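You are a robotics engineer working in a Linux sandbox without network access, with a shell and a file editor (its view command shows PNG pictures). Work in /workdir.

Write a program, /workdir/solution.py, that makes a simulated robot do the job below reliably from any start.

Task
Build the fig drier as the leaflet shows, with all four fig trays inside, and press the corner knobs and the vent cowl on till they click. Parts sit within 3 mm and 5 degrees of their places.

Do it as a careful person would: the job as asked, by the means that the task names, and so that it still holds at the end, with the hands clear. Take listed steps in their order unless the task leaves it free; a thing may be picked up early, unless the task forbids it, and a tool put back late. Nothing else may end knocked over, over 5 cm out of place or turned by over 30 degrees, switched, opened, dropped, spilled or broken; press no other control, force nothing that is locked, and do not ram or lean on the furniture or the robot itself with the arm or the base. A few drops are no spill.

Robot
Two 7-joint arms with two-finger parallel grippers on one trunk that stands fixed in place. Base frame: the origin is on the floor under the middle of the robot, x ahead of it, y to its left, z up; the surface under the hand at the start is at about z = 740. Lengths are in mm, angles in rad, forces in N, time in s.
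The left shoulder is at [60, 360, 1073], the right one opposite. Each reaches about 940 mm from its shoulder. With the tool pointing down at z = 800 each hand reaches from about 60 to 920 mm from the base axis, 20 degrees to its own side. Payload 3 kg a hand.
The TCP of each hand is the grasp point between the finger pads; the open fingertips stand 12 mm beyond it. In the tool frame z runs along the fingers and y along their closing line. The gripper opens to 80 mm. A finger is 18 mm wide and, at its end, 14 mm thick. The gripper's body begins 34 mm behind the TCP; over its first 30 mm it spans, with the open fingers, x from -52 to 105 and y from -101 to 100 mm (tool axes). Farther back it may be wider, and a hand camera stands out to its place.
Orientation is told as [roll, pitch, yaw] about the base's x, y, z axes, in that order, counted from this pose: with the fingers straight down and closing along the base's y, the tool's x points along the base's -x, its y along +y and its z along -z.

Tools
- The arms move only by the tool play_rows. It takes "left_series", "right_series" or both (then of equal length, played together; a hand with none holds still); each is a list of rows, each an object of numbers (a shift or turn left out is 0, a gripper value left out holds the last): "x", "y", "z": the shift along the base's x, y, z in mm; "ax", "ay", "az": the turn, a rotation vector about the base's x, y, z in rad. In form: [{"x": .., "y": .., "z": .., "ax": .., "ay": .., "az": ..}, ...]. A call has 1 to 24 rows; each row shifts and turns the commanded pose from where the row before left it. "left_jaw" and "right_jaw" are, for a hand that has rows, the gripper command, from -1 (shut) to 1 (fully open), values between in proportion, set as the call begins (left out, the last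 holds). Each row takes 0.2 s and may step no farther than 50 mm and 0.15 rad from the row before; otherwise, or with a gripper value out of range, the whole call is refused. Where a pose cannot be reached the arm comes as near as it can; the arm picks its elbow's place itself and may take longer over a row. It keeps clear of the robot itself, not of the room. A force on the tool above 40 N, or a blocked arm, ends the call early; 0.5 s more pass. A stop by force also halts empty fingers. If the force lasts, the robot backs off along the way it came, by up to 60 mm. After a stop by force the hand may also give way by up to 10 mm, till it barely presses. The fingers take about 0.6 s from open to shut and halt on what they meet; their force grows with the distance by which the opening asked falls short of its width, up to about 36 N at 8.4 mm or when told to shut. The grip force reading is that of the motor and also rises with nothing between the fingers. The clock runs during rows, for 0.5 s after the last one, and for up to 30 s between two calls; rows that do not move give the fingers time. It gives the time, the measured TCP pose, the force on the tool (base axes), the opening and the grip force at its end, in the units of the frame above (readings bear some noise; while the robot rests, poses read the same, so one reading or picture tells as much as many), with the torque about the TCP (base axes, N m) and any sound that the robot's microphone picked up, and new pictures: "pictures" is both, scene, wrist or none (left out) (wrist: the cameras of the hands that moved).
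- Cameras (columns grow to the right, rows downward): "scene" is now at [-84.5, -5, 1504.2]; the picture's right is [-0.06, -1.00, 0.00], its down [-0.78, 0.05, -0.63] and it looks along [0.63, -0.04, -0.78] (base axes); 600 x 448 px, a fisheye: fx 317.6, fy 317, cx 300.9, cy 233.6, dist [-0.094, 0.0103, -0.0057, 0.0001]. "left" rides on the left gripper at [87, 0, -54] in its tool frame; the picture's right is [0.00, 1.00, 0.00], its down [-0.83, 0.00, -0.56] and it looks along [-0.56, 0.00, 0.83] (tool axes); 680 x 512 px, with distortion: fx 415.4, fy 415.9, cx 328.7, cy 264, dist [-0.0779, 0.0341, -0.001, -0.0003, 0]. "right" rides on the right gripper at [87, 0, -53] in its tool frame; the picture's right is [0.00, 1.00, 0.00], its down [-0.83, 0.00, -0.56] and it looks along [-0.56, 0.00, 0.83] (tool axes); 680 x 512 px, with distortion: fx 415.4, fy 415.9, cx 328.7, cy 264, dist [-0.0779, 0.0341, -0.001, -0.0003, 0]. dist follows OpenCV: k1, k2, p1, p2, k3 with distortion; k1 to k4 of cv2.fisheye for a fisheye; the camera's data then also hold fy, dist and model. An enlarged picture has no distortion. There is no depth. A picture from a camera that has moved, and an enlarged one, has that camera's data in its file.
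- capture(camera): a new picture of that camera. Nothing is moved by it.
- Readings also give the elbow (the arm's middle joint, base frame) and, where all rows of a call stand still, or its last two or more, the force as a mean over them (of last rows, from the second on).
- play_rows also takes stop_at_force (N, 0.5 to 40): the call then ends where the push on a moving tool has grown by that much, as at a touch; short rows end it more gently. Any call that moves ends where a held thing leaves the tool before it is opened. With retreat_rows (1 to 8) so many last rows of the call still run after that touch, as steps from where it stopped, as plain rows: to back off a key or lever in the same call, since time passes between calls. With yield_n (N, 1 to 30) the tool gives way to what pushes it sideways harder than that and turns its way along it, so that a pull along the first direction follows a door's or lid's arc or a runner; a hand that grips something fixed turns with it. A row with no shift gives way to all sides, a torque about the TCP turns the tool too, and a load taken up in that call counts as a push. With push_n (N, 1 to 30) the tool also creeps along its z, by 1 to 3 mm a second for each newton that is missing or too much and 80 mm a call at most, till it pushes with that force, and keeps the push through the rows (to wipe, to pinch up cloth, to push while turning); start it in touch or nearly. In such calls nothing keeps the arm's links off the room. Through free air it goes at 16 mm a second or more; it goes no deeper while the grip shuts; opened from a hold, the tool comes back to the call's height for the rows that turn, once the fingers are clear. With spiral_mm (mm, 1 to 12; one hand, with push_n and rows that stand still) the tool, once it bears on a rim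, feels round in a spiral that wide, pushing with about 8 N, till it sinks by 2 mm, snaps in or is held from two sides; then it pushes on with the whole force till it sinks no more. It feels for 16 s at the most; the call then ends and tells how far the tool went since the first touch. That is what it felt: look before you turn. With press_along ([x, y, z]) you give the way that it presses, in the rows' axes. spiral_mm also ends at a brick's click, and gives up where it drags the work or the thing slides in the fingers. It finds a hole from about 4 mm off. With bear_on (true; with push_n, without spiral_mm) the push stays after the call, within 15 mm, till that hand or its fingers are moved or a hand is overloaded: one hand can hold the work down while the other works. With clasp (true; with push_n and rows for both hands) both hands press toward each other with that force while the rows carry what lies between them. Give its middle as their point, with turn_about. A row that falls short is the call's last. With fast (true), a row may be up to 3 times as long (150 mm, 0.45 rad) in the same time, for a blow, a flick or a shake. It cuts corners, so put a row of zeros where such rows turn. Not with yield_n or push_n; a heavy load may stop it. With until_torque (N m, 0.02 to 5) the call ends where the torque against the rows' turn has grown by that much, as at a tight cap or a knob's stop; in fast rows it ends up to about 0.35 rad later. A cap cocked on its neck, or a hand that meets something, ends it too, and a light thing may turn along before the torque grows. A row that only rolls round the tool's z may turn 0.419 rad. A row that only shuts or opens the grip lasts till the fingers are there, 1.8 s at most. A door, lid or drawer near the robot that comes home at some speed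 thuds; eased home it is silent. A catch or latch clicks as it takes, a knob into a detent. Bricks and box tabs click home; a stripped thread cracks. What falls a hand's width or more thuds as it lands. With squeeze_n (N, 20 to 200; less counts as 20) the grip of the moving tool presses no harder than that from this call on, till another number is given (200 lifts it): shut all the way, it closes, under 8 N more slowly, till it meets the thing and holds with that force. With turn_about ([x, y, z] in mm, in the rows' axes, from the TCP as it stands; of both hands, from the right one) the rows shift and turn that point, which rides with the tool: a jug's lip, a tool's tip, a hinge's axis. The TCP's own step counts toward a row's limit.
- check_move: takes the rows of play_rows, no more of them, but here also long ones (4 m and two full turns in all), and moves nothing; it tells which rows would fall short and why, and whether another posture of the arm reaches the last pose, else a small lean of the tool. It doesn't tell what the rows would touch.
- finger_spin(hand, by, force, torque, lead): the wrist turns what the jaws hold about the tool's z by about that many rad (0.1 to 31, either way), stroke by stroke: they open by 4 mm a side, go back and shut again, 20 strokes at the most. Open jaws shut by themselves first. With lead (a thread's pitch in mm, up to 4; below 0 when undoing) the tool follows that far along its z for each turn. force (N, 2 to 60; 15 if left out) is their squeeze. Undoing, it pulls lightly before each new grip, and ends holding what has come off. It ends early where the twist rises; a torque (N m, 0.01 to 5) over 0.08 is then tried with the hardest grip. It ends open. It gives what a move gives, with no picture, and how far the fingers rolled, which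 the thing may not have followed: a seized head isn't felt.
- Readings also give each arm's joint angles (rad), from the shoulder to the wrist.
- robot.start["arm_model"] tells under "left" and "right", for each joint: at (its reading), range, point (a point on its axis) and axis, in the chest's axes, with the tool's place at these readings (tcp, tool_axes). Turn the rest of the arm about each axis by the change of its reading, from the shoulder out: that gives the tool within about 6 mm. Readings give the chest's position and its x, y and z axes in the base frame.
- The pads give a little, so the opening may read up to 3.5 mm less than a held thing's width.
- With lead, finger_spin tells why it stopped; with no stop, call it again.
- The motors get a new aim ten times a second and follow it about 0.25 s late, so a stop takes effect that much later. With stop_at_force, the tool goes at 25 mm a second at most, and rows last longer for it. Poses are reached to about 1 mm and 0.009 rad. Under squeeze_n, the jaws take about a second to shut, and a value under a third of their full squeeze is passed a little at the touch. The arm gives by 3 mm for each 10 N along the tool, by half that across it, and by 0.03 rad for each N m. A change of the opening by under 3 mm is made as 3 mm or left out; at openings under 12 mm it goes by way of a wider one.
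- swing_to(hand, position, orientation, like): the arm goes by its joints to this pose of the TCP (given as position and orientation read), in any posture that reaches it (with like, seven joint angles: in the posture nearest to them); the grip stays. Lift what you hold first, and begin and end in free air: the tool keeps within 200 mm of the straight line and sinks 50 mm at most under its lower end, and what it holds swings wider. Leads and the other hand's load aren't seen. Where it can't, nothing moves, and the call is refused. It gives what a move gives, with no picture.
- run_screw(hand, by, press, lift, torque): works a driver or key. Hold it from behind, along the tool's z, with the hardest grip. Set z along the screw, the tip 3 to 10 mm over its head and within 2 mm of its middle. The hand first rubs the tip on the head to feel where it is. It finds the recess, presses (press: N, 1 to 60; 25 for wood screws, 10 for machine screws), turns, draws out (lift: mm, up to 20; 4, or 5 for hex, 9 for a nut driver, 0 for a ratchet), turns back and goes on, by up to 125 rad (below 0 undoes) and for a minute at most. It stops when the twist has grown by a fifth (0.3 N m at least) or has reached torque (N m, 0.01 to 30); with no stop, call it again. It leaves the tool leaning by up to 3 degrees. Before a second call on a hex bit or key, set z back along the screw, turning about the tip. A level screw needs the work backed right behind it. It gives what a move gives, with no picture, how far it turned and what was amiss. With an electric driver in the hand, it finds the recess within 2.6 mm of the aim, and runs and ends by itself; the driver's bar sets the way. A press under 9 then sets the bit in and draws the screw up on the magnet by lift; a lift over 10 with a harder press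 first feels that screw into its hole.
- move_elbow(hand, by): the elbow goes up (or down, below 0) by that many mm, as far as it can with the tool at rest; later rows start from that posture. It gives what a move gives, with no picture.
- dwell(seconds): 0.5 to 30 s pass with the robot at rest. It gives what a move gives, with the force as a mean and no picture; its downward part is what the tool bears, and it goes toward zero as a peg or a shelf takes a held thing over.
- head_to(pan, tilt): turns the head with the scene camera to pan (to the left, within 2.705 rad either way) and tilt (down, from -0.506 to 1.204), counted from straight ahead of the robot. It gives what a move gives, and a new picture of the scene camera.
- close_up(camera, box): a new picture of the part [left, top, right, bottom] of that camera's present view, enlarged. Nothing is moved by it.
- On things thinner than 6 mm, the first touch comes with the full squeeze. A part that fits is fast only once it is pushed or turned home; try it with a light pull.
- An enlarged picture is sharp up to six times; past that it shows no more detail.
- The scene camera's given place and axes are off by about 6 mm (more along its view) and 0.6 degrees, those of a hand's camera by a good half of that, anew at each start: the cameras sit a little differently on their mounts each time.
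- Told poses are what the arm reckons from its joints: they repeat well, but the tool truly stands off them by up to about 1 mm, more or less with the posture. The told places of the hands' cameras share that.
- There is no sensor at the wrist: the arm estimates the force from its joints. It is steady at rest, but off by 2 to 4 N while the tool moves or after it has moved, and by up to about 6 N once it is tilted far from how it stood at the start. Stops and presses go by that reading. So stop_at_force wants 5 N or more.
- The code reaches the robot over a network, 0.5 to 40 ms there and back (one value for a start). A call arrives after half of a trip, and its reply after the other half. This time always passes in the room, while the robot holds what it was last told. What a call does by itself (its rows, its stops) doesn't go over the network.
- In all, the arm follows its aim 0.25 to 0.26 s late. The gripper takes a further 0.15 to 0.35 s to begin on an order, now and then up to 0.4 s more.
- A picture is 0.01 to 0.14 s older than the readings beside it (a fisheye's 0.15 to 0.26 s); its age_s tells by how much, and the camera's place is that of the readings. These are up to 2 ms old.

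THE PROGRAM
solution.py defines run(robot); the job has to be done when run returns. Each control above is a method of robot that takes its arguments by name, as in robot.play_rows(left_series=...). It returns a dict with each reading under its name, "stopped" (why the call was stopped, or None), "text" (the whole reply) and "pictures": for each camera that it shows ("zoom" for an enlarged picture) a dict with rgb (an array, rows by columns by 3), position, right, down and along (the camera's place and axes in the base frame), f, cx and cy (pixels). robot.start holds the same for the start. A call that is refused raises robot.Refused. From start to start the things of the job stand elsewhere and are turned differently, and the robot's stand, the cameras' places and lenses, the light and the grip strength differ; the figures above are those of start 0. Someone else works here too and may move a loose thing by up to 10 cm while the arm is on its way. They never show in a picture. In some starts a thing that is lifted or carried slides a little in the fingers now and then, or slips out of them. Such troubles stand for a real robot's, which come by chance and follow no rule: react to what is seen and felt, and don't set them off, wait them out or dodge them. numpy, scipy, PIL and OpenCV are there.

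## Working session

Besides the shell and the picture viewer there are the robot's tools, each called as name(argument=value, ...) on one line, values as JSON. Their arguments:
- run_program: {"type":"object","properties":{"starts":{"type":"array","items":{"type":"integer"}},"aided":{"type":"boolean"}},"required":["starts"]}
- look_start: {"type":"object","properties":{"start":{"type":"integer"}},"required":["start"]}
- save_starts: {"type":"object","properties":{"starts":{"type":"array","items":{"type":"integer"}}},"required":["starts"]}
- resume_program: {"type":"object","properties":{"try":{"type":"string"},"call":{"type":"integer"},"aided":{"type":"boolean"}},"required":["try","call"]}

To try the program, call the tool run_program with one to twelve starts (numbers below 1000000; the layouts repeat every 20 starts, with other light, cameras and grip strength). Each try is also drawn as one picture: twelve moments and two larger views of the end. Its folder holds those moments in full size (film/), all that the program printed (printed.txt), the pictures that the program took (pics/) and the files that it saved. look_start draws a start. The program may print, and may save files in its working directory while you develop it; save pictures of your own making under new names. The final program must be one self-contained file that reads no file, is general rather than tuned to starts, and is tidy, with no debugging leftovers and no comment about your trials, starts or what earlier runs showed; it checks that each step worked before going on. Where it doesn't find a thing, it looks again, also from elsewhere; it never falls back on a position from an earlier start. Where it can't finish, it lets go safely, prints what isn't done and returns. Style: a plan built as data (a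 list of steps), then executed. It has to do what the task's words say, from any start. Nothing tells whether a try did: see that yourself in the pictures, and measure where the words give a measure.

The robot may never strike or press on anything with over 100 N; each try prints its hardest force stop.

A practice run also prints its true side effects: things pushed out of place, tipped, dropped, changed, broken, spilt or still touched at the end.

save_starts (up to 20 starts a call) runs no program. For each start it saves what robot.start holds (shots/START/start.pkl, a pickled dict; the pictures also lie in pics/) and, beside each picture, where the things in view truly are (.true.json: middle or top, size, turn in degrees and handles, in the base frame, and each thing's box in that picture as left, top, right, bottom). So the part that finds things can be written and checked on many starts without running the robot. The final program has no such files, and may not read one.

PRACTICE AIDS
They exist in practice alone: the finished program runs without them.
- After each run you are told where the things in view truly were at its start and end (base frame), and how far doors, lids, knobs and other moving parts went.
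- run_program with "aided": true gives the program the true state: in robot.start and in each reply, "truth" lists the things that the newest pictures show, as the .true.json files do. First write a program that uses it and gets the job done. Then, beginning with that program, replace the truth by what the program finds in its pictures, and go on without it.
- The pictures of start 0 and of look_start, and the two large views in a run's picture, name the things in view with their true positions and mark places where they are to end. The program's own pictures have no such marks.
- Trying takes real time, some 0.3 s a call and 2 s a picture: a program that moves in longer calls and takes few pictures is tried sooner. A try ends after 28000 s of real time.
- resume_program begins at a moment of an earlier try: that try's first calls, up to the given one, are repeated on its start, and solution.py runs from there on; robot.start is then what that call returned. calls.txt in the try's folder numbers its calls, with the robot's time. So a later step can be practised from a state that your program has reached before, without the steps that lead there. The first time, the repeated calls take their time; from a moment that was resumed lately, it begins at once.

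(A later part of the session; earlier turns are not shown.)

```bash
cd /workdir && cat src/30_vision.py src/40_finding.py
```

```text
# ---------------------------------------------------------------- pictures


class View:
    """A picture with its camera; mount_error corrects the camera's told pose, hands are (shape, pose) in its way."""

    def __init__(self, picture, mount_error=IDENTITY, hands=()):
        self.picture, self.hands, self.told = picture, list(hands), np.eye(4)
        axes = np.column_stack([picture[name] for name in ("right", "down", "along")])
        self.told[:3, :3] = Rotation.from_matrix(axes).as_matrix()
        self.told[:3, 3] = picture["position"]
        self.pose = self.told @ mount_error
        self.focal = np.array([picture["f"], picture.get("fy", picture["f"])], float)
        self.centre = np.array([picture["cx"], picture["cy"]], float)
        self.lens = picture.get("model")
        self.distortion = picture.get("dist")
        self.image = cv2.GaussianBlur(np.asarray(picture["rgb"], np.float32), (0, 0), 0.7)
        self.root = np.sqrt(self.image)
        self.size = np.array(self.image.shape[1::-1])
        self.blurred = {}

    @cached_property
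    def tones(self):
        return tones(self.image)

    def edges(self, blur):
        """For eight directions, at half the size, how much an edge across that direction stands out nearby."""
        blur = max(1, round(blur / 2))
        if blur not in self.blurred:
            slopes = np.stack([cv2.Sobel(self.root, -1, *order, scale=0.25) for order in ((1, 0), (0, 1))], -1)
            maps = np.array([cv2.pyrDown(np.minimum(np.linalg.norm(slopes @ way, axis=2), 1))
                             for way in np.float32(circle(1, 0, 16))[:8, :2]])
            self.blurred[blur] = np.array([cv2.GaussianBlur(edge, (0, 0), blur - 0.5) - cv2.blur(edge, (6 * blur + 3,) * 2)
                                           for edge in maps - np.roll(maps, 4, 0)])
        return self.blurred[blur]

    def depth(self, blockers, points, margin):
        """The share of the way to each point after which one of the blockers or hands is met."""
        ends = np.vstack([self.pose[:3, 3], points])
        nearest = np.full(len(points), np.inf)
        for shape, pose in (*self.hands, *blockers):
            local = moved(inverse(pose), ends)
            nearest = np.minimum(nearest, shape.depth(local[0], local[1:], margin))
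        return nearest

    def pixels(self, points, pose=IDENTITY):
        """Where points, given in the frame of pose, show in the picture."""
        local = moved(inverse(self.pose) @ pose, points)
        flat = local[..., :2] / np.maximum(local[..., 2:], 1e-3)
        square = (flat ** 2).sum(-1, keepdims=True)
        if self.lens == "fisheye":
            radius = np.sqrt(square) + 1e-9
            angle = np.arctan(radius)
            flat = flat * angle * np.polyval([*self.distortion[::-1], 1], angle ** 2) / radius
        elif self.distortion is not None:
            k1, k2, p1, p2, k3 = self.distortion
            square = np.minimum(square, 2.0)
            x, y = np.clip(flat[..., :1], -2, 2), np.clip(flat[..., 1:], -2, 2)
            flat = flat * np.polyval([k3, k2, k1, 1], square) + np.concatenate(
                [2 * p1 * x * y + p2 * (square + 2 * x * x), p1 * (square + 2 * y * y) + 2 * p2 * x * y], -1)
        return flat * self.focal + self.centre

    def inside(self, pixels, border=3):
        return ((pixels > border) & (pixels < self.size - 1 - border)).all(-1)

    def box_around(self, points):
        """The part of the picture that holds these points, as far as they are in it."""
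        pixels = np.clip(self.pixels(points), 0, self.size - 1)
        half = np.clip(1.1 * (np.ptp(pixels, axis=0) / self.size).max(), 0.17, 1.0) * (self.size - 1) / 2
        middle = np.clip((pixels.min(0) + pixels.max(0)) / 2, half, self.size - 1 - half)
        return [int(value) for value in (*(middle - half + 0.5), *(middle + half + 0.5))]

    def sample(self, pixels):
        pixels = np.clip(pixels, -1e4, 1e4).astype(np.float32)
        return cv2.remap(self.root, pixels[..., 0], pixels[..., 1], cv2.INTER_LINEAR, borderMode=cv2.BORDER_REPLICATE)


class Trace:
    """The edges of a shape in a view, each matched to the picture's nearest clear edge."""

    def __init__(self, view, shape, pose, blockers, reach):
        points, ways = shape.edges(moved(inverse(pose), view.pose[:3, 3]))
        keep = view.inside(view.pixels(points, pose)) & (view.depth(blockers, moved(pose, points), 0.5 * reach) >= 1)
        points, ways = points[keep], ways[keep]
        self.view, self.points = view, points
        self.pixels = view.pixels(points, pose)
        along = view.pixels(points + 0.01 * ways, pose) - self.pixels
        along /= np.linalg.norm(along, axis=1, keepdims=True) + 1e-12
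        self.across = np.c_[-along[:, 1], along[:, 0]]
        self.scale = view.focal[0] / np.maximum(moved(inverse(view.pose) @ pose, points)[:, 2], 1.0)
        self.reach = np.maximum(2.0, reach * self.scale)
        self.offset, self.strength = self.match(along) if len(points) else (np.zeros(0), np.zeros(0))

    def match(self, along):
        steps = np.arange(-2 * math.ceil(self.reach.max()) - 4, 2 * math.ceil(self.reach.max()) + 5) / 2
        line = self.pixels[:, None] + steps[None, :, None] * self.across[:, None]
        profile = sum(self.view.sample(line + side * along[:, None]) for side in (-2, 0, 2)) / 3
        slope = np.linalg.norm(profile[:, 4:] - profile[:, :-4], axis=2)
        left, middle, right = slope[:, :-2], slope[:, 1:-1], slope[:, 2:]
        steps = steps[3:-3]
        share = steps / self.reach[:, None]
        merit = middle * (middle >= left) * (middle >= right) * (np.abs(share) <= 1) * np.exp(-share ** 2)
        best = (np.arange(len(merit)), merit.argmax(1))
        bend = np.minimum(left[best] - 2 * middle[best] + right[best], -1e-6)
        offset = steps[best[1]] + 0.25 * np.clip((left[best] - right[best]) / bend, -2, 2)
        return offset, np.minimum(middle[best] * (merit[best] > 0), 1.0)

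    def shift(self, pose):
        """How far each edge point moves across its edge when the shape takes this pose."""
        return ((self.view.pixels(self.points, pose) - self.pixels) * self.across).sum(1)

    def agreement(self):
        """For each edge point, how clearly the picture has an edge just there (0 to 1)."""
        return self.strength * (np.abs(self.offset) < np.maximum(0.8, 0.3 * self.scale))


COARSE = (4.0, 3.0, 2.0, 1.5, 1.0, 0.6, 0.6)
FINE = (1.5, 1.0, 0.6, 0.6)


def agreement_of(traces):
    """The share of the traces' edges that the pictures bear out."""
    values = np.concatenate([trace.agreement() for trace in traces])
    return float(values.mean()) if len(values) >= 8 else 0.0


def adjust(sights, place, spread, reaches=COARSE, start=None):
    """Finds the unknowns for which the shapes' edges lie on those in the pictures.

    sights: (view, shape, blockers) each; place(unknowns) gives a pose for each sight; spread is how
    far from zero each unknown is expected. Returns the unknowns and a trace for each sight.
    """
    spread = np.asarray(spread, float)
    unknowns = np.zeros(len(spread)) if start is None else np.array(start, float)
    for reach in reaches:
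        traces = [Trace(view, shape, pose, blockers, reach)
                  for (view, shape, blockers), pose in zip(sights, place(unknowns))]
        offset, strength, scale, window = (np.concatenate([getattr(trace, name) for trace in traces])
                                           for name in ("offset", "strength", "scale", "reach"))
        slopes = np.column_stack([
            np.concatenate([trace.shift(pose) for trace, pose in zip(traces, place(unknowns + step))]) / 1e-3
            for step in 1e-3 * np.diag(spread)])
        trust = strength ** 2 / (1.0 + (0.25 * scale) ** 2)
        change = np.zeros(len(spread))
        for tolerance in (1.0, 1.0, 0.6, 0.6, 0.4, 0.4, 0.4):
            weight = trust / (1 + ((offset - slopes @ change) / (tolerance * window)) ** 2) ** 2
            change = np.linalg.solve(slopes.T @ (slopes * weight[:, None]) + np.eye(len(spread)),
                                     slopes.T @ (weight * offset) - unknowns / spread)
        unknowns = unknowns + change * spread
    return unknowns, traces


def best_of(*fits):
    return max(fits, key=lambda result: result[1])


def fit(views, shape, guess, spread, blockers=(), reaches=COARSE, starts=(None,)):
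    """The pose of a shape near a guess, and its agreement; spread is along and about its own axes."""
    sights = [(view, shape, blockers) for view in views]
    found = [adjust(sights, lambda step: [guess @ motion(step)] * len(views), spread, reaches, start)
             for start in starts]
    return best_of(*((guess @ motion(step), agreement_of(traces)) for step, traces in found))


def scan(views, shape, guess, spread, blockers=(), count=4000):
    """Like fit, for a guess that may be far off: tries many poses against blurred edges and improves the best."""
    random, middle = np.random.default_rng(0), shape.bounds.mean(0)
    pivot, samples = guess @ at(*middle), []
    for trace in (Trace(view, shape, guess, blockers, 1.0) for view in views):
        some = random.permutation(len(trace.points))[:300 if len(views) < 3 else 120]
        ways = np.round(np.arctan2(*trace.across[some].T[::-1]) * 8 / math.pi).astype(int) % 8
        samples += [(trace.view, trace.points[some] - middle, ways, trace.scale.mean())] if len(some) else []

    def merits(steps, blur):
        total = np.zeros(len(steps))
        for view, points, ways, scale in samples:
            places = points @ Rotation.from_rotvec(-steps[:, 3:]).as_matrix() + steps[:, None, :3]
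            pixels = np.clip(view.pixels(places, pivot) + 1, 0, view.size - 1).astype(int) // 2
            total += view.edges(blur * scale)[ways, pixels[..., 1], pixels[..., 0]].sum(1)
        return total

    steps = spread * random.normal(size=(count, 6))
    for blur, most in ((3.0, 400), (2.0, 100), (1.0, 20)):
        scores = np.concatenate([merits(some, blur) for some in np.array_split(steps, 1 + len(steps) // 2000)])
        steps, scores = steps[np.argsort(-scores)[:most]], -np.sort(-scores)[:most]
        stride = np.minimum(spread, 0.7 * blur * np.repeat((1.0, 1 / (shape.bounds[1] - middle).max()), 3))
        for _ in range(12):
            trials = steps + stride * random.normal(size=steps.shape)
            gains = np.maximum(merits(trials, blur) - scores, 0)
            steps, scores = np.where(gains[:, None] > 0, trials, steps), scores + gains
    found = pivot @ motion(steps[scores.argmax()]) @ at(*-middle)
    return fit(views, shape, found, np.minimum(spread, (3, 3, 3, 0.1, 0.1, 0.1)), blockers, COARSE[2:])


# ---------------------------------------------------------------- finding parts by their colours


def ramp(value, low, high):
    return np.clip((value - low) / (high - low), 0, 1).astype(np.float32)


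def chroma(image, floor):
    """Red over green, green over blue and the brightness, as logarithms."""
    logs = np.log(image + floor)
    return np.dstack([logs[..., 0] - logs[..., 1], logs[..., 1] - logs[..., 2], logs[..., 1]])


def disc(size):
    return cv2.getStructuringElement(cv2.MORPH_ELLIPSE, (size, size))


def tones(image):
    """For each pixel, how much it has each of the parts' colours, judged against the table's grey."""
    sample = image[::4, ::4].reshape(-1, 3)
    sample = sample[sample[:, 1] > 0.37 * np.percentile(sample[:, 1], 95)]
    casts, grey = chroma(sample, 6.0)[0, :, :2], np.full(3, 150.0)
    for width in (0.3, 0.15, 0.1):
        near = (np.abs(casts - chroma(grey, 6.0)[0, 0, :2]) < width).all(1)
        if near.sum() > 50:
            grey = np.median(sample[near], 0)
    red, yellow, light = np.moveaxis(chroma(image / grey, 0.08), 2, 0)
    warm = ramp(red + 0.25 * yellow, 0.1, 0.22) * ramp(red, 0.02, 0.1) * ramp(light, -1.8, -1.3)
    maps = {"red": ramp(red, 0.33, 0.48), "warm": warm, "green": ramp(-red, 0.1, 0.22),
            "wood": warm * ramp(-red, -0.6, -0.45), "brown": ramp(red, 0.12, 0.22) * ramp(-light, 0.05, 0.25),
            "dark": ramp(-light, 0.2, 0.7) * (1 - warm), "light": ramp(light, -0.4, -0.1) * (1 - warm),
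            "table": ramp(light, -0.6, -0.3) * ramp(-light, -0.32, -0.18) * (1 - warm)}
    rims = ramp(cv2.morphologyEx(np.float32(light), cv2.MORPH_GRADIENT, disc(5)), 0.08, 0.16)
    filled = cv2.morphologyEx(np.maximum(rims, 1 - maps["table"]), cv2.MORPH_CLOSE, disc(35))
    maps["metal"] = cv2.morphologyEx(filled * (1 - warm), cv2.MORPH_OPEN, disc(13))  # it may mirror the table's grey
    return {**maps, **{"not " + name: 1 - value for name, value in maps.items()}}


def spread_out(z, *points):
    return [(x, y, z) for point in points for x, y in set(both(*point))]


# Colours that a part shows, and where. The first entry holds however the part is turned.
# Round parts have their x toward the camera.
BASE_MARKS = [("dark", circle(36, 18, 6)), ("wood", spread_out(18, (70, 0), (0, 62), (100, 0), (0, 82))),
              ("dark", spread_out(18, (54, 46))), ("wood", spread_out(18, (102, 50), (60, 84), (102, 84))),
              ("not wood", spread_out(18, (56, 25), (25, 48)))]
ROOF_MARKS = [("red", circle(55, 8, 6)), ("red", spread_out(8, (94, 77), (94, 30), (40, 77))),
              ("not red", circle(15, 24, 6)), ("not red", spread_out(8, (114, 50), (60, 97)))]
TRAY_MARKS = [("red", circle(6, 15, 4)), ("red", spread_out(15, (42, 0), (42, 34))),
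              ("not red", spread_out(15, (0, 34), (21, 17), (21, 40))),
              ("red", spread_out(15, (36, 34), (48, 34), (42, 28), (42, 40)))]
RACK_MARKS = [("not light", circle(12, 100, 4)), ("green", spread_out(144, (25, 0))),
              ("green", spread_out(144, (25, 40), (25, 72))), ("wood", spread_out(163, (80, 0), (80, 40), (80, 74))),
              ("green", [point for z in (40, 80, 120) for point in spread_out(z, (25, 75))]),
              ("not light", spread_out(18, (100, 84), (50, 84), (0, 84)))]
KNOB_MARKS = [("brown", [(0, 0, 10)]), ("brown", [(0, 7, 10), (0, -7, 10), (8, 0, 6), (-3, 0, 17)]),
              ("not warm", [(0, 18, 10), (0, -18, 10), (22, 0, 0), (-20, 0, 20)]),
              ("not warm", [(14, 15, 2), (14, -15, 2), (-14, 15, 18), (-14, -15, 18)]),
              ("table", circle(34, 8))]
COWL_MARKS = [("dark", [(17, y, 15) for y in (-8, -4, 0, 4, 8)]), ("light", circle(12, 30, 6)),
              ("table", [(0, 32, 10), (0, -32, 10), (30, 0, 0), (20, 24, 0), (20, -24, 0), (-32, 0, 26)]),
              ("not dark", [(17, y, 15) for y in (-34, -28, 28, 34)]), ("not warm", circle(26, 12))]
LEAST_LIKENESS = 0.15


def likeness(views, marks, spots):
    """How well the views show these marks at each spot (x, y, z, yaw); unseen marks count half."""
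    score = np.ones(len(spots))
    for tone, points in marks:
        alive = np.flatnonzero(score > 0.1)
        x, y, z = np.array(points, float).T
        cos, sin = np.cos(spots[alive, 3:]), np.sin(spots[alive, 3:])
        places = spots[alive, None, :3] + np.dstack([cos * x - sin * y, sin * x + cos * y, z + 0 * cos])
        total, seen = np.full(places.shape[:2], 0.005), np.full(places.shape[:2], 0.01)
        for view in views:
            pixels = view.pixels(places)
            inside = view.inside(pixels)
            total[inside] += view.tones[tone][tuple(pixels[inside].round().astype(int).T[::-1])]
            seen += inside
        score[alive] *= (total / seen).mean(1)
    return score * (score > 0.1)


def search(views, kind, low, high, z, cell=3.0):
    """Poses between two corners at which the views show a kind's colours, each with its score."""
    x, y = (grid.ravel() for grid in np.mgrid[low[0]:high[0]:cell, low[1]:high[1]:cell])
    eye = views[0].pose[:3, 3]
    spots = np.c_[x, y, z + 0 * x, np.arctan2(eye[1] - y, eye[0] - x)]
    spots = spots[np.any([view.inside(view.pixels(spots[:, :3])) for view in views], axis=0)]
    spots = spots[likeness(views, kind.marks[:1], spots) > 0.4]
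    if not kind.round:
        spots = np.c_[np.repeat(spots[:, :3], 36, 0), np.tile(turns(36) / 2, len(spots))]
    score = np.concatenate([likeness(views, kind.marks, some) for some in np.array_split(spots, 1 + len(spots) // 50000)])
    found = []
    while len(found) < 12 and score.max(initial=0) > LEAST_LIKENESS:
        best = spots[score.argmax()]
        offsets = np.c_[spots[:, :3] - best[:3], wrapped(spots[:, 3] - best[3], math.pi)]
        distance = np.linalg.norm(offsets[:, :2], axis=1)
        weight = np.maximum(score - 0.8 * score.max(), 0) * (distance < 15) * (np.abs(offsets[:, 3]) < 0.3)
        found.append((at(*(best + weight @ offsets / weight.sum())), float(score.max())))
        score = score * (distance > kind.spacing)
    return found


# ---------------------------------------------------------------- finding a fallen part, however it lies

CELL = 4.0


def line(start, end, count):
    return list(np.linspace(start, end, count))


def ball(radius, z):
    ways = np.array([way for way in itertools.product((-1, 0, 1), repeat=3) if any(way)])
    return list(radius * ways / np.linalg.norm(ways, axis=1, keepdims=True) + (0, 0, z))


# Colours that fill a part's body, and where.
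FRAME_CORE = [("wood", line((2, 68, -8), (2, 68, 152), 12) + line((2, -68, -8), (2, -68, 152), 12)
               + line((0, -48, 135), (0, 48, 135), 7)
               + [point for top in RUNNER_TOPS for point in line((9, -44, top - 2), (9, 44, top - 2), 5)]),
              ("not wood", [(2, y, z) for y in (100, -100) for z in (20, 70, 120)] + [(2, 0, -15), (2, 0, 160)])]
SCREEN_CORE = [("green", [point for y in (70.5, -70.5) for point in line((0, y, 6), (0, y, 134), 10)]
                + [point for z in (6.5, 133.5) for point in line((0, -57, z), (0, 57, z), 9)])]
TRAY_CORE = [("wood", spread_out(10, (66.5, 0), (66.5, 28), (66.5, 57), (0, 57), (22, 57), (44, 57))),
             ("red", [(x, y, 13) for x, y in FIGS])]
KNOB_CORE = [("brown", ball(6, 10)), ("not brown", ball(24, 10))]
COWL_CORE = [("metal", ball(9, 19)), ("not metal", ball(36, 19))]


def evidence(views, blockers, names, low, high):
    """For each of these colours, a grid between two corners of how well all the views show it in each cell."""
    grid = np.mgrid[tuple(map(slice, low, high, [CELL] * 3))].astype(np.float32)
    points = grid.reshape(3, -1).T
    sums, seen = {name: np.zeros(len(points)) for name in names}, np.zeros(len(points))
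    for view in views:
        columns, rows = np.mgrid[1:view.size[0]:3, 1:view.size[1]:3]
        rays = np.c_[(np.c_[columns.ravel(), rows.ravel()] - view.centre) / view.focal, np.ones(rows.size)]
        known = view.depth(blockers, moved(view.pose, rays), 1.0).reshape(rows.shape)
        pixels = view.pixels(points)
        shown = np.flatnonzero(view.inside(pixels))
        column, row = pixels[shown].round().astype(int).T
        behind = known[column // 3, row // 3] - moved(inverse(view.pose), points[shown])[:, 2]
        for name, total in sums.items():
            value = view.tones[name][row, column] * np.where(np.isfinite(behind), 0.6, 1.0)
            total[shown] += (behind > 0) * np.log((value + 0.1) / 0.5)
        seen[shown] += behind > 0
    return {name: ((0.5 * np.exp(total / len(views)) - 0.1) * np.minimum(seen / 2, 1)).reshape(grid.shape[1:])
            for name, total in sums.items()}


class Hunt:
    """Looks between two corners for poses in which a kind's body fills what has its colours in all the views."""

    def __init__(self, views, blockers, kind, low, high):
        self.kind, self.low, self.random = kind, low, np.random.default_rng(0)
        self.grids = evidence(views, blockers, {name.removeprefix("not ") for name, _ in kind.core}, low, high)
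        for grid in self.grids.values():
            grid *= self.is_borne(grid.shape, blockers)

    def is_borne(self, counts, blockers):
        """For each cell, whether it is near enough to the table or to a known part for the body to rest on that."""
        tops, size = np.ones(counts[:2]), np.linalg.norm(np.ptp(self.kind.shape.bounds, axis=0)) / CELL
        for shape, pose in blockers:
            cells = np.clip((moved(pose, shape.skin) - self.low) / CELL, 0, np.subtract(counts, 1)).astype(int)
            np.maximum.at(tops, (cells[:, 0], cells[:, 1]), cells[:, 2])
        return np.arange(counts[2]) < ndimage.maximum_filter(tops, round(size))[..., None] + size

    def jolted(self, poses, shift, turn):
        steps = self.random.normal(size=(2, len(poses), 3))
        poses = poses.copy()
        poses[:, :3, 3] += shift * steps[0]
        poses[:, :3, :3] = Rotation.from_rotvec(turn * steps[1] * (not self.kind.round)).as_matrix() @ poses[:, :3, :3]
        return poses

    def seeds(self, count=40000):
        """Poses of the body's middle, turned at random, that have one of its points in a likely cell."""
        name, points = self.kind.core[0]
        grid, choice = self.grids[name], self.random.choice
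        poses = choice([at(yaw=yaw) @ flip for yaw in turns(24) for flip in self.kind.flips], count)
        poses = self.jolted(poses, 0.0, self.random.uniform(0, 1, (count, 1)) ** 2)
        weights = grid.ravel() ** 4 + 1e-9
        cells = np.transpose(np.unravel_index(choice(grid.size, count, p=weights / weights.sum()), grid.shape))
        offsets = poses[:, :3, :3] @ (choice(points, count) - self.kind.middle)[..., None]
        poses[:, :3, 3] = self.low + CELL * cells - offsets[..., 0]
        return poses

    def merits(self, grids, poses):
        product = 1.0
        for name, points in self.kind.core:
            places = poses[:, :3, :3] @ (points - self.kind.middle).T + poses[:, :3, 3:] - self.low[:, None]
            values = ndimage.map_coordinates(grids[name.removeprefix("not ")], places.swapaxes(0, 1) / CELL, order=1)
            product = product * (1 - values if name.startswith("not ") else values).mean(1)
        return product

    def climb(self, poses, blur, most):
        """Improves the best few poses, in different places, step by step."""
        grids = {name: ndimage.gaussian_filter(grid, blur) for name, grid in self.grids.items()}
        merits = self.merits(grids, poses)
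        order = np.argsort(-merits)
        keep = order[np.sort(np.unique(poses[order, :3, 3] // (4 * CELL), axis=0, return_index=True)[1])[:most]]
        poses, merits = poses[keep], merits[keep]
        for size in np.geomspace(5 * blur, blur, 60):
            trials = self.jolted(poses, size, size / 80)
            gains = self.merits(grids, trials) - merits
            poses, merits = np.where(gains[:, None, None] > 0, trials, poses), merits + np.maximum(gains, 0)
        return poses, merits

    def guesses(self, count):
        """The likeliest poses, each in another place."""
        poses = self.seeds()
        for blur, most in ((1.5, 800), (1.0, 200), (0.5, 60)):
            poses, merits = self.climb(poses, blur, most)
        for _ in range(count):
            if merits.max() > LEAST_LIKENESS:
                best = poses[merits.argmax()]
                merits = merits * (np.linalg.norm(poses[:, :3, 3] - best[:3, 3], axis=1) > 30)
                yield best @ at(*-self.kind.middle)
```

```bash
cd /workdir && cat dev/trace.py; cat dev/sum.sh dev/lc.sh dev/lg.sh
```

```text
# ======================= development tracer (never part of the final program)
import pickle, os, sys, traceback, time as _time
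np.set_printoptions(precision=2, suppress=True, linewidth=200)
_L = open('log.txt', 'w')
_S = dict(calls=0, pics=0, truth={}, last=None, builder=None)
def log(*a):
    print(_S['calls'], *a, file=_L); _L.flush()
def six(T):
    s = step_of(T); return np.r_[s[:3], np.degrees(s[3:])]
def who(n=2, k=2):
    f = sys._getframe(n); out = []
    while f and len(out) < k:
        if f.f_code.co_name not in ('play', 'move', 'call', '<lambda>', 'wrapped_', '<listcomp>', 'fit', '_fit', '<genexpr>', 'go', 'lift'): out.append(f.f_code.co_name)
        f = f.f_back
    return '<'.join(out)
class Spy:
    def __init__(s, r): s.r = r; s.start = r.start; s.Refused = r.Refused
    def __getattr__(s, name):
        def call(**k):
            r = getattr(s.r, name)(**k); _S['calls'] += 1
            if r.get('truth'): _S['last'] = r['truth']
            if name != 'play_rows' and r.get('heard'): log(name, 'HEARD', r['heard'])
            if name in ('move_elbow', 'swing_to'): log(name, k['hand'][0], f"t{r['clock']}", r[k['hand'] + '_position'], r[k['hand'] + '_elbow'], r[k['hand'] + '_joint angles'], r['stopped'] or '')
            if name == 'check_move' and 'fall short' in r['text']: log('check', list(k)[0][0], r['text'][:400].replace('\n', ' | '))
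            if name == 'close_up': _S.setdefault('shots', []).append({k: v for k, v in r['pictures']['zoom'].items() if k != 'rgb'})
            if name == 'play_rows':
                h = 'left' if 'left_series' in k else 'right'; rows = k[h + '_series']
                d = np.array([sum(q.get(c, 0) for q in rows) for c in 'xyz'])
                extra = [l for l in r['text'].split('\n') if l.split(':')[0] not in r] + ([('HEARD', r['heard'])] if r.get('heard') else [])
                log(who(), h[0], f"t{r['clock']}", len(rows), np.round(d, 1), '->', r[h + '_position'], r[h + '_orientation'], 'F', r[h + '_wrist_force'], 'w', r[h + '_width'], ('STOP ' + ('touch ' + r['stopped'][11:17] if 'as much as was asked' in r['stopped'] else r['stopped'][:200])) if r['stopped'] else '', extra or '')
            return r
        return call
def draw(sights, poses, tag):
    ims = {}
    for (view, shape, blockers), pose in zip(sights, poses):
        im = ims.setdefault(id(view), np.ascontiguousarray(np.asarray(view.picture['rgb'], np.uint8)[..., ::-1])); t = Trace(view, shape, pose, blockers, 0.6)
        for p, a in zip(t.pixels, t.agreement()): cv2.circle(im, tuple(np.round(p * 8).astype(int)), 7, (0, 255, 0) if a > .3 else (255, 0, 255), -1, cv2.LINE_AA, 3)
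    for i, im in enumerate(ims.values()): cv2.imwrite(f"o{_S['calls']:04d}_{tag}{i}.jpg", im[::-1, ::-1] if im.shape[1] == 680 else im, [cv2.IMWRITE_JPEG_QUALITY, 85])
_adjust, _fit0 = adjust, fit
def name_of(shape): return next((k for k, v in globals().items() if v is shape and k.isupper()), 'DRIER')
def near_truth(shape, pose):
    n = {'BASE': 'drier base', 'DRIER': 'drier base', 'ROOF': 'drier roof', 'TRAY': 'fig tray', 'KNOB': 'corner knob', 'COWL': 'vent cowl', 'FRAME': 'side frame', 'SCREEN': 'fly screen'}.get(name_of(shape))
    T = [t for t in _S['last'] or [] if t['name'] == n]
    if not T: return ''
    c = moved(pose, (6.5, 0, 0)) if n == 'side frame' else pose[:3, 3]
    t = min(T, key=lambda t: np.linalg.norm(c - (*t['centre'][:2], t['foot_top_z'][0])))
    return f"true {t['centre'][:2]} z{t['foot_top_z'][0]} yaw{t['yaw']} tilt{t['tilt']}"
def _fit(views, shape, guess, spread, blockers=(), reaches=COARSE, starts=(None,)):
    pose, q = _fit0(views, shape, guess, spread, blockers, reaches, starts)
    w = who(1, 2)
    if _S.get('fits') is not None: _S['fits'].append((pose, q))
    elif 'enter' not in w and 'locate' not in w and 'scan' not in w:
        log('  fit', w, name_of(shape), f'q={q:.2f}', fmt(six(pose)), 'd', fmt(six(inverse(guess) @ pose)), near_truth(shape, pose))
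        if len(views) == 1 and 'calibrate' not in w: draw([(views[0], shape, blockers)], [pose], name_of(shape))
    return pose, q
fmt = lambda v: '[' + ' '.join(f'{x:.1f}' for x in v) + ']'
def report(w, sights, place, u, tr, n=1):
    k = 1 if len(sights) > 1 else 0; P = place(u); U = u.reshape(-1, 6) * [1, 1, 1, 57.3, 57.3, 57.3]
    log('  adj', w, name_of(sights[k][1]), f'n{n} q', ' '.join(f'{agreement_of([t]):.2f}' for t in tr), *map(fmt, U[:2]), 'at', fmt(six(P[k])), *(['rel', fmt(six(inverse(P[0]) @ P[1]))] if k else []), near_truth(sights[k][1], P[k]))
    draw(sights, P, 'm_' + name_of(sights[k][1]))
def adjust_(sights, place, spread, reaches=COARSE, start=None):
    u, tr = _adjust(sights, place, spread, reaches, start)
    w = sys._getframe(1).f_code.co_name
    if w == 'attempt':
        P = place(u); _S.setdefault('attempts', []).append((sights, lambda u, P=P: P, u, tr))
    elif w not in ('fit', '<listcomp>'): report(who(2, 1), sights, place, u, tr)
    return u, tr
fit, adjust = _fit, adjust_
_KINDS = {k.name: k for k in (*LARGE, *SMALL, FRAMES, SCREENS)}
_GRIPS = {id(g): (k.name, i) for k in _KINDS.values() for i, g in enumerate(k.grips)}
import io
class Pk(pickle.Pickler):
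    def persistent_id(s, x):
        if isinstance(x, Kind): return ('kind', x.name)
        if isinstance(x, Grip) and id(x) in _GRIPS: return ('grip', *_GRIPS[id(x)])
        if isinstance(x, Spy): return ('robot',)
        if isinstance(x, View): return ('view', {**x.picture, 'rgb': None})
        if isinstance(x, dict) and 'pictures' in x: return ('reply', {k: v for k, v in x.items() if k != 'pictures'})
        if isinstance(x, type) and x.__name__ in ('Part', 'Arm', 'Builder', 'Grip'): return ('cls', x.__name__)
class Un(pickle.Unpickler):
    def persistent_load(s, p):
        if p[0] == 'kind': return _KINDS[p[1]]
        if p[0] == 'grip': return _KINDS[p[1]].grips[p[2]]
        if p[0] == 'robot': return s.robot
        if p[0] == 'view': return View({**p[1], 'rgb': np.zeros((512, 680, 3), np.uint8)})
        return p[1] if p[0] == 'reply' else globals()[p[1]]
def frozen(x):
    f = io.BytesIO(); Pk(f).dump(x); return f.getvalue()
def thawed(data, robot=None):
    u = Un(io.BytesIO(data)); u.robot = robot; return u.load()
def dump(b, number, name=None): open(name or f'state{number:02d}.pkl', 'wb').write(frozen((b, number, _S['calls'])))
_measure = Scout.measure
def measure(self, arm, part):
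    st = dict(state=frozen((self, arm, part)), calls=_S['calls']); _S['shots'] = st['shots'] = []
    _S['attempts'] = A = []; out = None; w = who(2, 1)
    try:
        out = _measure(self, arm, part); return out
    finally:
        if A:
            key = (lambda a: -agreement_of(a[3][1::2])) if out is None else (lambda a: np.abs(inverse(a[1](0)[0]) @ a[1](0)[1] - out).sum())
            report(w, *min(A, key=key), n=len(A))
        st['truth'] = _S['last']; pickle.dump(st, open('measures.pkl', 'ab')); _S['shots'] = []
Scout.measure = measure
def pack(views): return [dict(pic={**v.picture, 'rgb': cv2.imencode('.png', np.asarray(v.picture['rgb'], np.uint8))[1]}, err=inverse(v.told) @ v.pose, hands=[(s.boxes, p) for s, p in v.hands]) for v in views]
def unpack(L): return [View({**d['pic'], 'rgb': cv2.imdecode(d['pic']['rgb'], 1)}, d['err'], [(Shape(meshes=s), p) for s, p in d['hands']]) for d in L]
_around, _inspect, _recover = Scout.views_around, Scout.inspect, Scout.recover
def views_around(self, point, radius):
    c = _S['calls']; views = _S['views'] = _around(self, point, radius); f = sys._getframe(1)
    pickle.dump(dict(state=frozen((self, f.f_locals['part'])), views=pack(views), point=point, guess=f.f_locals.get('guess'), truth=_S['last']), open(f"{'hunt' if radius > 250 else 'insp'}{_S['calls']:04d}.pkl", 'wb'))
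    log('  views', f.f_code.co_name, len(views), 'from call', c, fmt(point)); return views
def inspect(self, part, guesses):
    _S['fits'] = F = []; t = _time.time(); ok = _inspect(self, part, guesses); _S['fits'] = None
    F.sort(key=lambda r: -r[1]); k = part.kind
    log('!!! inspect', k.name, ok, 'q', fmt([100 * r[1] for r in F[:4]]), 'mid', fmt(moved(F[0][0], k.middle)), 'tilt %.0f' % np.degrees(tilt_of(part.pose if ok else F[0][0])), near_truth(k.shape, at(*moved(F[0][0], k.middle))), f'{_time.time() - t:.0f}s')
    draw([(v, k.shape, self.blockers(part, F[0][0])) for v in _S['views']], [F[0][0]] * 9, 'insp')
    return ok
def recover(self, part):
    dump(self, _S['step'], f"lost{_S['calls']:04d}.pkl"); _recover(self, part); dump(self, _S['step'], f"found{_S['calls']:04d}.pkl")
Scout.views_around, Scout.inspect, Scout.recover = views_around, inspect, recover
_close, _play = Handler.close_on, Arm.play
def close_on(self, arm, part, grip):
    log('  grip', arm.name, part.kind.name, _GRIPS.get(id(grip), (0, 'rough'))[1], 'pinch' * grip.pinch, 'tilt %.2f' % tilt_of(part.pose @ grip.pose))
    first = not part.stray and sys._getframe(1).f_code.co_name == 'pick' and not getattr(part, 'tried', 0); part.tried = 1; _close(self, arm, part, grip)
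    if DROPS and first and _S['rng'].random() < DROPS.get(part.kind.name.split()[1], 0) and _S.setdefault('drops', 0) < DROPS['most']:
        _S['drop'] = int(_S['rng'].integers(*DROPS['rows']))
def play(self, rows, **options):
    n = _S.get('drop')
    if n is None or not self.load: _S['drop'] = n if self.mate.load else None; return _play(self, rows, **options)
    if n >= len(rows) or options: _S['drop'] = max(0, n - len(rows)); return _play(self, rows, **options)
    _S['drop'] = None; _S['drops'] += 1
    if n: _play(self, rows[:n])
    log('!!! harness opens the jaws', self.load.kind.name, fmt(self.held()[:3, 3]))
    self.read(self.robot.play_rows(**{self.name + '_series': rows[n:n + 2], self.name + '_jaw': (self.grip.width + 12) / 40 - 1}))
    self.read(self.robot.dwell(seconds=1.0)); self.load.lost = True
    raise Setback(f"the {self.let_go().kind.name} was dropped by the harness")
Handler.close_on, Arm.play = close_on, play
def restore(robot, path):
    b, number, _S['calls'] = thawed(open(path, 'rb').read(), robot); return b, number
_locate = Scout.locate
def locate(self, arm, holder):
    old = holder.pose; _S['fits'] = F = []
    try: _locate(self, arm, holder)
    finally: _S['fits'] = None; log('  locate', holder.kind.name, fmt([100 * r[1] for r in F]), fmt(six(holder.pose)), 'd', fmt(six(inverse(old) @ holder.pose)))
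Scout.locate = locate
_print = print
def print(*a, **k):
    _print(*a, **k)
    if 'file' not in k: log('!!!', *a)
def run(robot):
    robot = Spy(robot); t0 = _time.time()
    _S['rng'] = np.random.default_rng(int(np.asarray(robot.start['pictures']['left']['rgb']).sum() if 'left' in robot.start.get('pictures', {}) else 0) + SEED)
    builder, first = restore(robot, RESUME) if RESUME else (Builder(robot), 0)
    try:
        for number, step in list(enumerate(PLAN))[first:]:
            _S['step'] = number; dump(builder, number); log('=====', number, step[0], f'{_time.time() - t0:.0f}s')
            if number >= STOP: break
            ok = carry_out(builder, *step)
            if number in (0, 3):
                for p in builder.parts: log('   part', p.kind.name, six(p.pose)[[0, 1, 2, 5]], near_truth(p.kind.shape, p.pose))
                log('   mounts', six(builder.left.mount_error), six(builder.right.mount_error), six(builder.head_error))
            if not ok:
                print('FAILED at', number, step[0]); break
        else: print('built')
    except Exception:
        print(traceback.format_exc()[-900:])
#!/bin/bash
# sum.sh runprefix : one line per run plus setbacks
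for d in /workdir/runs/$1*; do echo "== $(basename $d) $(grep '=====' $d/log.txt | tail -1)"; grep -E '!!!|STOP stopped|HEARD' $d/log.txt | grep -v "'snap')\]" | sed -E 's/^([0-9]+ [^ ]+) .*(STOP|HEARD)/\1 \2/' | cut -c1-${W:-200} | head -${N:-12}; done
#!/bin/bash
# lc.sh run fromcall tocall [grep]
awk -v a=$2 -v b=$3 '$1>=a && $1<=b' /workdir/runs/$1*/log.txt | grep -E "${4:-.}" | sed -E 's/\] F \[/ F[/; s/, / /g; s/ +/ /g; s/stopped in //; s/; the commanded pose.*//' | cut -c1-${W:-210}
#!/bin/bash
# lg.sh run from to [grep]
sed -n "/===== $2 /,/===== $3 /p" /workdir/runs/$1*/log.txt | grep -E "${4:-.}" | sed -E 's/\] F \[/ F[/; s/, / /g; s/ +/ /g; s/ t[0-9.]+ / /' | cut -c1-${W:-230}
```

```bash
cd /workdir && cp -r src src_v9 && cat dev/sub.py && W=220 dev/lc.sh 048_start79 380 520 | head -120
```

```text
def sub(p,*pairs):
    p='/workdir/'+p;s=open(p).read()
    for a,b in pairs:
        assert s.count(a)==1,(p,a,s.count(a))
        s=s.replace(a,b)
    open(p,'w').write(s)
def between(p,a,b,new):
    p='/workdir/'+p;s=open(p).read();assert s.count(a)==1,(a,s.count(a));i=s.index(a);j=s.index(b,i) if b else len(s)
    open(p,'w').write(s[:i]+new+s[j:])
380 cross<travel r t808.7 9 [68.2 74.2 -0.6] -> [766.5 -141.9 1056.9] [0.004 -0.195 2.803 F[-1.6 1.6 -0.2] w 80.0 
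381 views inspect 6 from call 368 [657.2 -96.6 783.8]
381 !!! inspect side frame False q [26.9 26.6 26.4 24.0] mid [646.2 -104.3 764.6] tilt 97 true [638.0 -31.0] z758.0 yaw72.0 tilt90 30s
382 cross<travel r t822.8 3 [-48.7 41.2 39.3] -> [718.2 -99.9 1095.5] [-0.001 -0.199 2.8 F[0.2 0.6 -0.1] w 80.0 
384 cross<travel r t825.2 9 [-77.8 -78.1 0.7] -> [640.7 -178.1 1097.8] [-0.007 -0.202 1.894 F[-0.4 1.5 0.0] w 80.0 
386 cross<travel r t827.5 9 [-114.1 16.1 -1.6] -> [526.6 -162.4 1095.0] [0.004 -0.203 0.948 F[-0.7 1.2 1.6] w 80.0 
388 cross<travel r t830.0 10 [-53.3 102.3 1.2] -> [473.3 -59.7 1096.4] [-0.002 -0.197 -0.002 F[-2.5 1.8 0.3] w 80.0 
390 cross<withdraw r t832.9 11 [ 35.5 -244.4 116.8] -> [507.2 -304.1 1213.5] [-0.002 -0.454 1.009 F[-0.6 3.2 -1.2] w 80.0 
391 cross<travel l t835.5 7 [ 18.2 -152.9 -117.4] -> [524.5 44.1 1093.8] [0.0 -0.202 -0.946 F[-0.2 1.1 3.0] w 80.0 
393 cross<travel l t838.8 10 [113.9 16.2 0.6] -> [639.2 59.0 1094.7] [-0.002 -0.199 -1.899 F[0.6 1.2 1.5] w 80.0 
395 cross<travel l t841.1 9 [ 58.3 -63.6 -0.3] -> [697.2 -4.3 1094.1] [0.003 -0.201 -2.803 F[1.7 0.2 1.7] w 80.0 
396 views inspect 7 from call 381 [599.0 -59.3 822.3]
396 !!! inspect side frame False q [29.3 24.1 23.1 22.9] mid [609.7 -59.1 805.4] tilt 88 true [638.0 -31.0] z758.0 yaw72.0 tilt90 40s
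397 cross<travel l t858.5 9 [-14.3 75.7 -25.8] -> [682.4 71.5 1069.1] [-0.004 -0.194 -1.895 F[1.1 0.8 1.4] w 80.0 
399 cross<travel l t861.0 10 [-113.2 -18.1 -0.8] -> [569.3 53.5 1067.8] [0.003 -0.203 -0.949 F[1.1 1.1 1.2] w 80.0 
401 cross<withdraw l t863.0 7 [-62.5 141.6 143.4] -> [507.1 194.9 1211.4] [-0.004 -0.452 -1.006 F[2.5 1.0 1.5] w 80.0 
402 cross<travel r t866.4 11 [ 10.6 255.2 -143.3] -> [518.5 -49.3 1071.0] [0.002 -0.199 -0.002 F[-2.0 0.0 -0.5] w 80.0 
404 cross<travel r t869.8 10 [ 52.5 -101.6 -0.8] -> [571.0 -150.6 1070.5] [0.0 -0.195 0.948 F[-1.6 2.5 -0.9] w 80.0 
406 cross<travel r t872.3 10 [113.9 -16.3 -0.3] -> [685.4 -167.0 1069.4] [0.0 -0.206 1.902 F[-2.0 2.6 -0.5] w 80.0 
408 cross<travel r t874.7 9 [62.7 72. 0.8] -> [747.5 -93.7 1070.2] [-0.002 -0.201 2.801 F[-1.2 0.5 -0.9] w 80.0 
409 views inspect 6 from call 396 [643.5 -48.1 796.3]
409 !!! inspect side frame True q [52.4 46.7 44.3 39.3] mid [637.6 -29.7 772.3] tilt 90 true [638.0 -31.0] z758.0 yaw72.0 tilt90 32s
410 cross<withdraw l t891.6 14 [-177.1 425.1 -161.4] -> [331.0 619.7 1050.1] [0.005 0.004 -0.002 F[-0.3 -0.4 1.0] w 80.0 
411 cross<withdraw r t896.8 23 [-417.5 -526.3 -20.2] -> [329.2 -620.4 1050.9] [0.004 0.003 -0.004 F[-1.7 3.0 -0.3] w 80.0 
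414 set_jaws<pick r t898.9 2 [0. 0. 0.] -> [329.6 -620.0 1050.9] [0.002 0.005 0.0 F[-2.0 2.4 0.0] w 22.9 
415 cross<withdraw l t903.0 14 [ 175.8 -424.6 161.1] -> [506.0 195.7 1211.4] [-0.002 -0.45 -0.992 F[-0.8 1.5 1.4] w 80.0 
416 cross<travel r t908.3 24 [199.3 670.8 -57.1] -> [530.7 49.9 994.0] [-0.004 1.168 1.969 F[1.6 -1.1 0.3] w 22.9 
417 cross<travel r t910.1 6 [ -1.8 0.9 -201.6] -> [528.6 51.8 792.1] [-0.002 1.175 1.981 F[0.3 -0.2 0.5] w 22.9 
417 grip right side frame 198 tilt 1.17
418 fit sight<close_on FRAME q=0.87 [666.6 -97.6 778.2 -86.0 56.8 86.2] d [0.7 0.2 -0.9 0.1 -0.0 0.2] true [638.0 -31.0] z758.0 yaw72.0 tilt90
419 settle<close_on r t910.9 1 [ 3.9 -9.4 -3.5] -> [531.9 42.6 788.9] [0.017 1.171 1.992 F[1.2 0.7 -0.1] w 22.9 
420 settle<close_on r t911.6 1 [1. 0. 0.] -> [533.1 42.8 789.0] [0.017 1.169 1.992 F[1.2 1.8 -0.1] w 22.9 
421 feel<close_on r t913.5 7 [ 9.4 -22. -10.1] -> [542.3 21.3 779.2] [0.016 1.171 1.992 F[0.5 2.5 0.6] w 22.9 
422 set_jaws<grasp r t914.8 2 [0. 0. 0.] -> [542.5 21.1 779.1] [0.016 1.169 1.99 F[0.5 2.5 0.7] w 8.1 
423 pick<fetch r t915.9 3 [ 0. 0. 30.] -> [541.9 20.4 808.7] [0.017 1.169 1.992 F[2.5 1.3 -1.8] w 8.4 
424 cross<travel r t919.5 15 [ 58.9 -158.4 144.8] -> [601.0 -137.2 954.0] [-0.005 -0.4 1.571 F[-0.6 2.5 -0.6] w 8.4 
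425 move_elbow r t921.9 [601.0 -137.5 953.9] [210.9 -343.1 1362.1] [-0.141 0.243 0.476 2.155 0.433 0.686 -1.58] 
427 adj line_up FRAME n3 q 0.74 0.32 0.81 0.32 [-0.5 -0.1 -0.0 -0.2 -0.1 -0.4] [10.9 -1.6 -3.0 3.6 -0.0 2.6] at [664.0 -121.9 795.1 1.9 1.8 93.8] rel [-67.7 4.2 55.3 2.5 0.0 4.0] true [664.0 -99.0] z781.0 yaw-76.0 tilt11
427 !!! peg the nearer side frame into the base: the side frame is not seen at the drier
428 travel<line_up r t924.4 1 [ -0.2 -0.5 -10.2] -> [600.5 -137.9 943.7] [0.0 -0.4 1.569 F[-0.1 2.2 0.3] w 8.4 
430 adj line_up FRAME n3 q 0.77 0.32 0.79 0.35 [-0.7 -0.6 -0.2 0.1 0.0 -0.3] [6.6 2.2 -1.6 0.4 -1.5 3.1] at [668.3 -123.6 788.2 0.5 -1.8 92.9] rel [-69.2 0.7 48.5 -0.9 -1.5 3.0] true [664.0 -100.0] z771.0 yaw-76.0 tilt11
430 !!! peg the nearer side frame into the base: the side frame is not seen at the drier
431 travel<line_up r t926.8 1 [ 0.3 -0.1 0. ] -> [600.6 -138.0 943.3] [0.004 -0.4 1.578 F[0.9 3.3 -0.7] w 8.4 
433 adj line_up FRAME n3 q 0.75 0.34 0.78 0.33 [-0.3 -0.2 -0.5 -0.0 -0.1 -0.2] [-1.7 1.2 -1.7 -0.9 -1.7 0.7] at [669.8 -133.3 784.6 0.6 -2.0 90.8] rel [-79.2 -1.1 45.2 -0.8 -1.6 0.8] true [663.0 -99.0] z770.0 yaw-75.0 ti
433 !!! peg the nearer side frame into the base: the side frame is not seen at the drier
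434 travel<line_up r t929.3 1 [0.2 0. 0.4] -> [601.6 -137.9 943.9] [-0.003 -0.398 1.581 F[-0.4 2.3 -0.5] w 8.4 
436 adj line_up FRAME n3 q 0.85 0.38 0.77 0.32 [-0.4 -0.2 -0.3 0.1 -0.0 -0.2] [2.5 1.6 2.1 0.3 -3.9 2.2] at [669.6 -122.8 790.5 2.4 -3.5 92.7] rel [-68.7 -0.8 50.9 -0.8 -3.8 2.7] true [665.0 -100.0] z771.0 yaw-75.0 tilt1
436 !!! peg the nearer side frame into the base: the side frame is not seen at the drier
437 travel<line_up r t931.8 1 [-0.8 -0.1 -0.2] -> [600.4 -138.0 943.7] [-0.002 -0.405 1.571 F[0.8 2.2 -1.7] w 8.4 
439 adj line_up FRAME n3 q 0.80 0.45 0.76 0.35 [-0.5 -0.7 -0.6 0.1 0.0 -0.3] [-5.1 0.5 2.2 1.7 -11.3 3.1] at [666.3 -107.8 789.5 9.3 -9.0 93.2] rel [-53.7 2.9 50.2 0.1 -11.6 3.6] true [664.0 -100.0] z771.0 yaw-76.0 tilt1
439 !!! peg the nearer side frame into the base: the side frame is not seen at the drier
440 travel<line_up r t934.2 1 [0.4 0. 0. ] -> [600.3 -137.8 944.2] [0.0 -0.396 1.571 F[0.1 0.9 -0.7] w 8.4 
442 adj line_up FRAME n3 q 0.74 0.32 0.77 0.34 [-0.5 -0.2 -0.4 -0.1 -0.0 -0.3] [-0.9 1.4 -1.7 -0.9 0.0 1.9] at [671.1 -137.0 786.5 -1.4 -1.0 91.4] rel [-82.7 -2.6 47.0 -1.4 0.3 1.5] true [663.0 -100.0] z771.0 yaw-76.0 ti
442 !!! peg the nearer side frame into the base: the side frame is not seen at the drier
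443 travel<line_up r t936.6 1 [ 0.5 -0.2 -0.5] -> [601.6 -138.0 943.5] [0.002 -0.403 1.578 F[1.1 2.8 -1.6] w 8.4 
445 adj line_up FRAME n3 q 0.64 0.32 0.76 0.35 [-0.5 -0.3 -0.2 0.0 -0.0 -0.4] [-0.6 1.5 -2.3 -1.1 -0.6 1.0] at [671.5 -134.4 785.1 -0.4 -1.6 90.9] rel [-80.1 -3.0 45.5 -1.3 -0.8 1.1] true [664.0 -99.0] z771.0 yaw-75.0 ti
445 !!! peg the nearer side frame into the base: the side frame is not seen at the drier
446 travel<line_up r t939.1 1 [-0.8 0. 0.2] -> [600.6 -138.0 942.8] [0.002 -0.403 1.578 F[-0.3 3.0 -1.1] w 8.4 
448 adj line_up FRAME n3 q 0.78 0.24 0.81 0.33 [-0.5 0.2 -0.0 -0.1 -0.1 -0.2] [16.3 -1.5 -7.7 2.5 2.4 0.9] at [664.4 -123.7 782.3 -0.2 3.4 92.2] rel [-69.4 3.9 42.6 2.1 2.3 2.2] true [663.0 -99.0] z770.0 yaw-75.0 tilt11
448 !!! peg the nearer side frame into the base: the side frame is not seen at the drier
448 !!! FAILED at 5 peg the nearer side frame into the base
```

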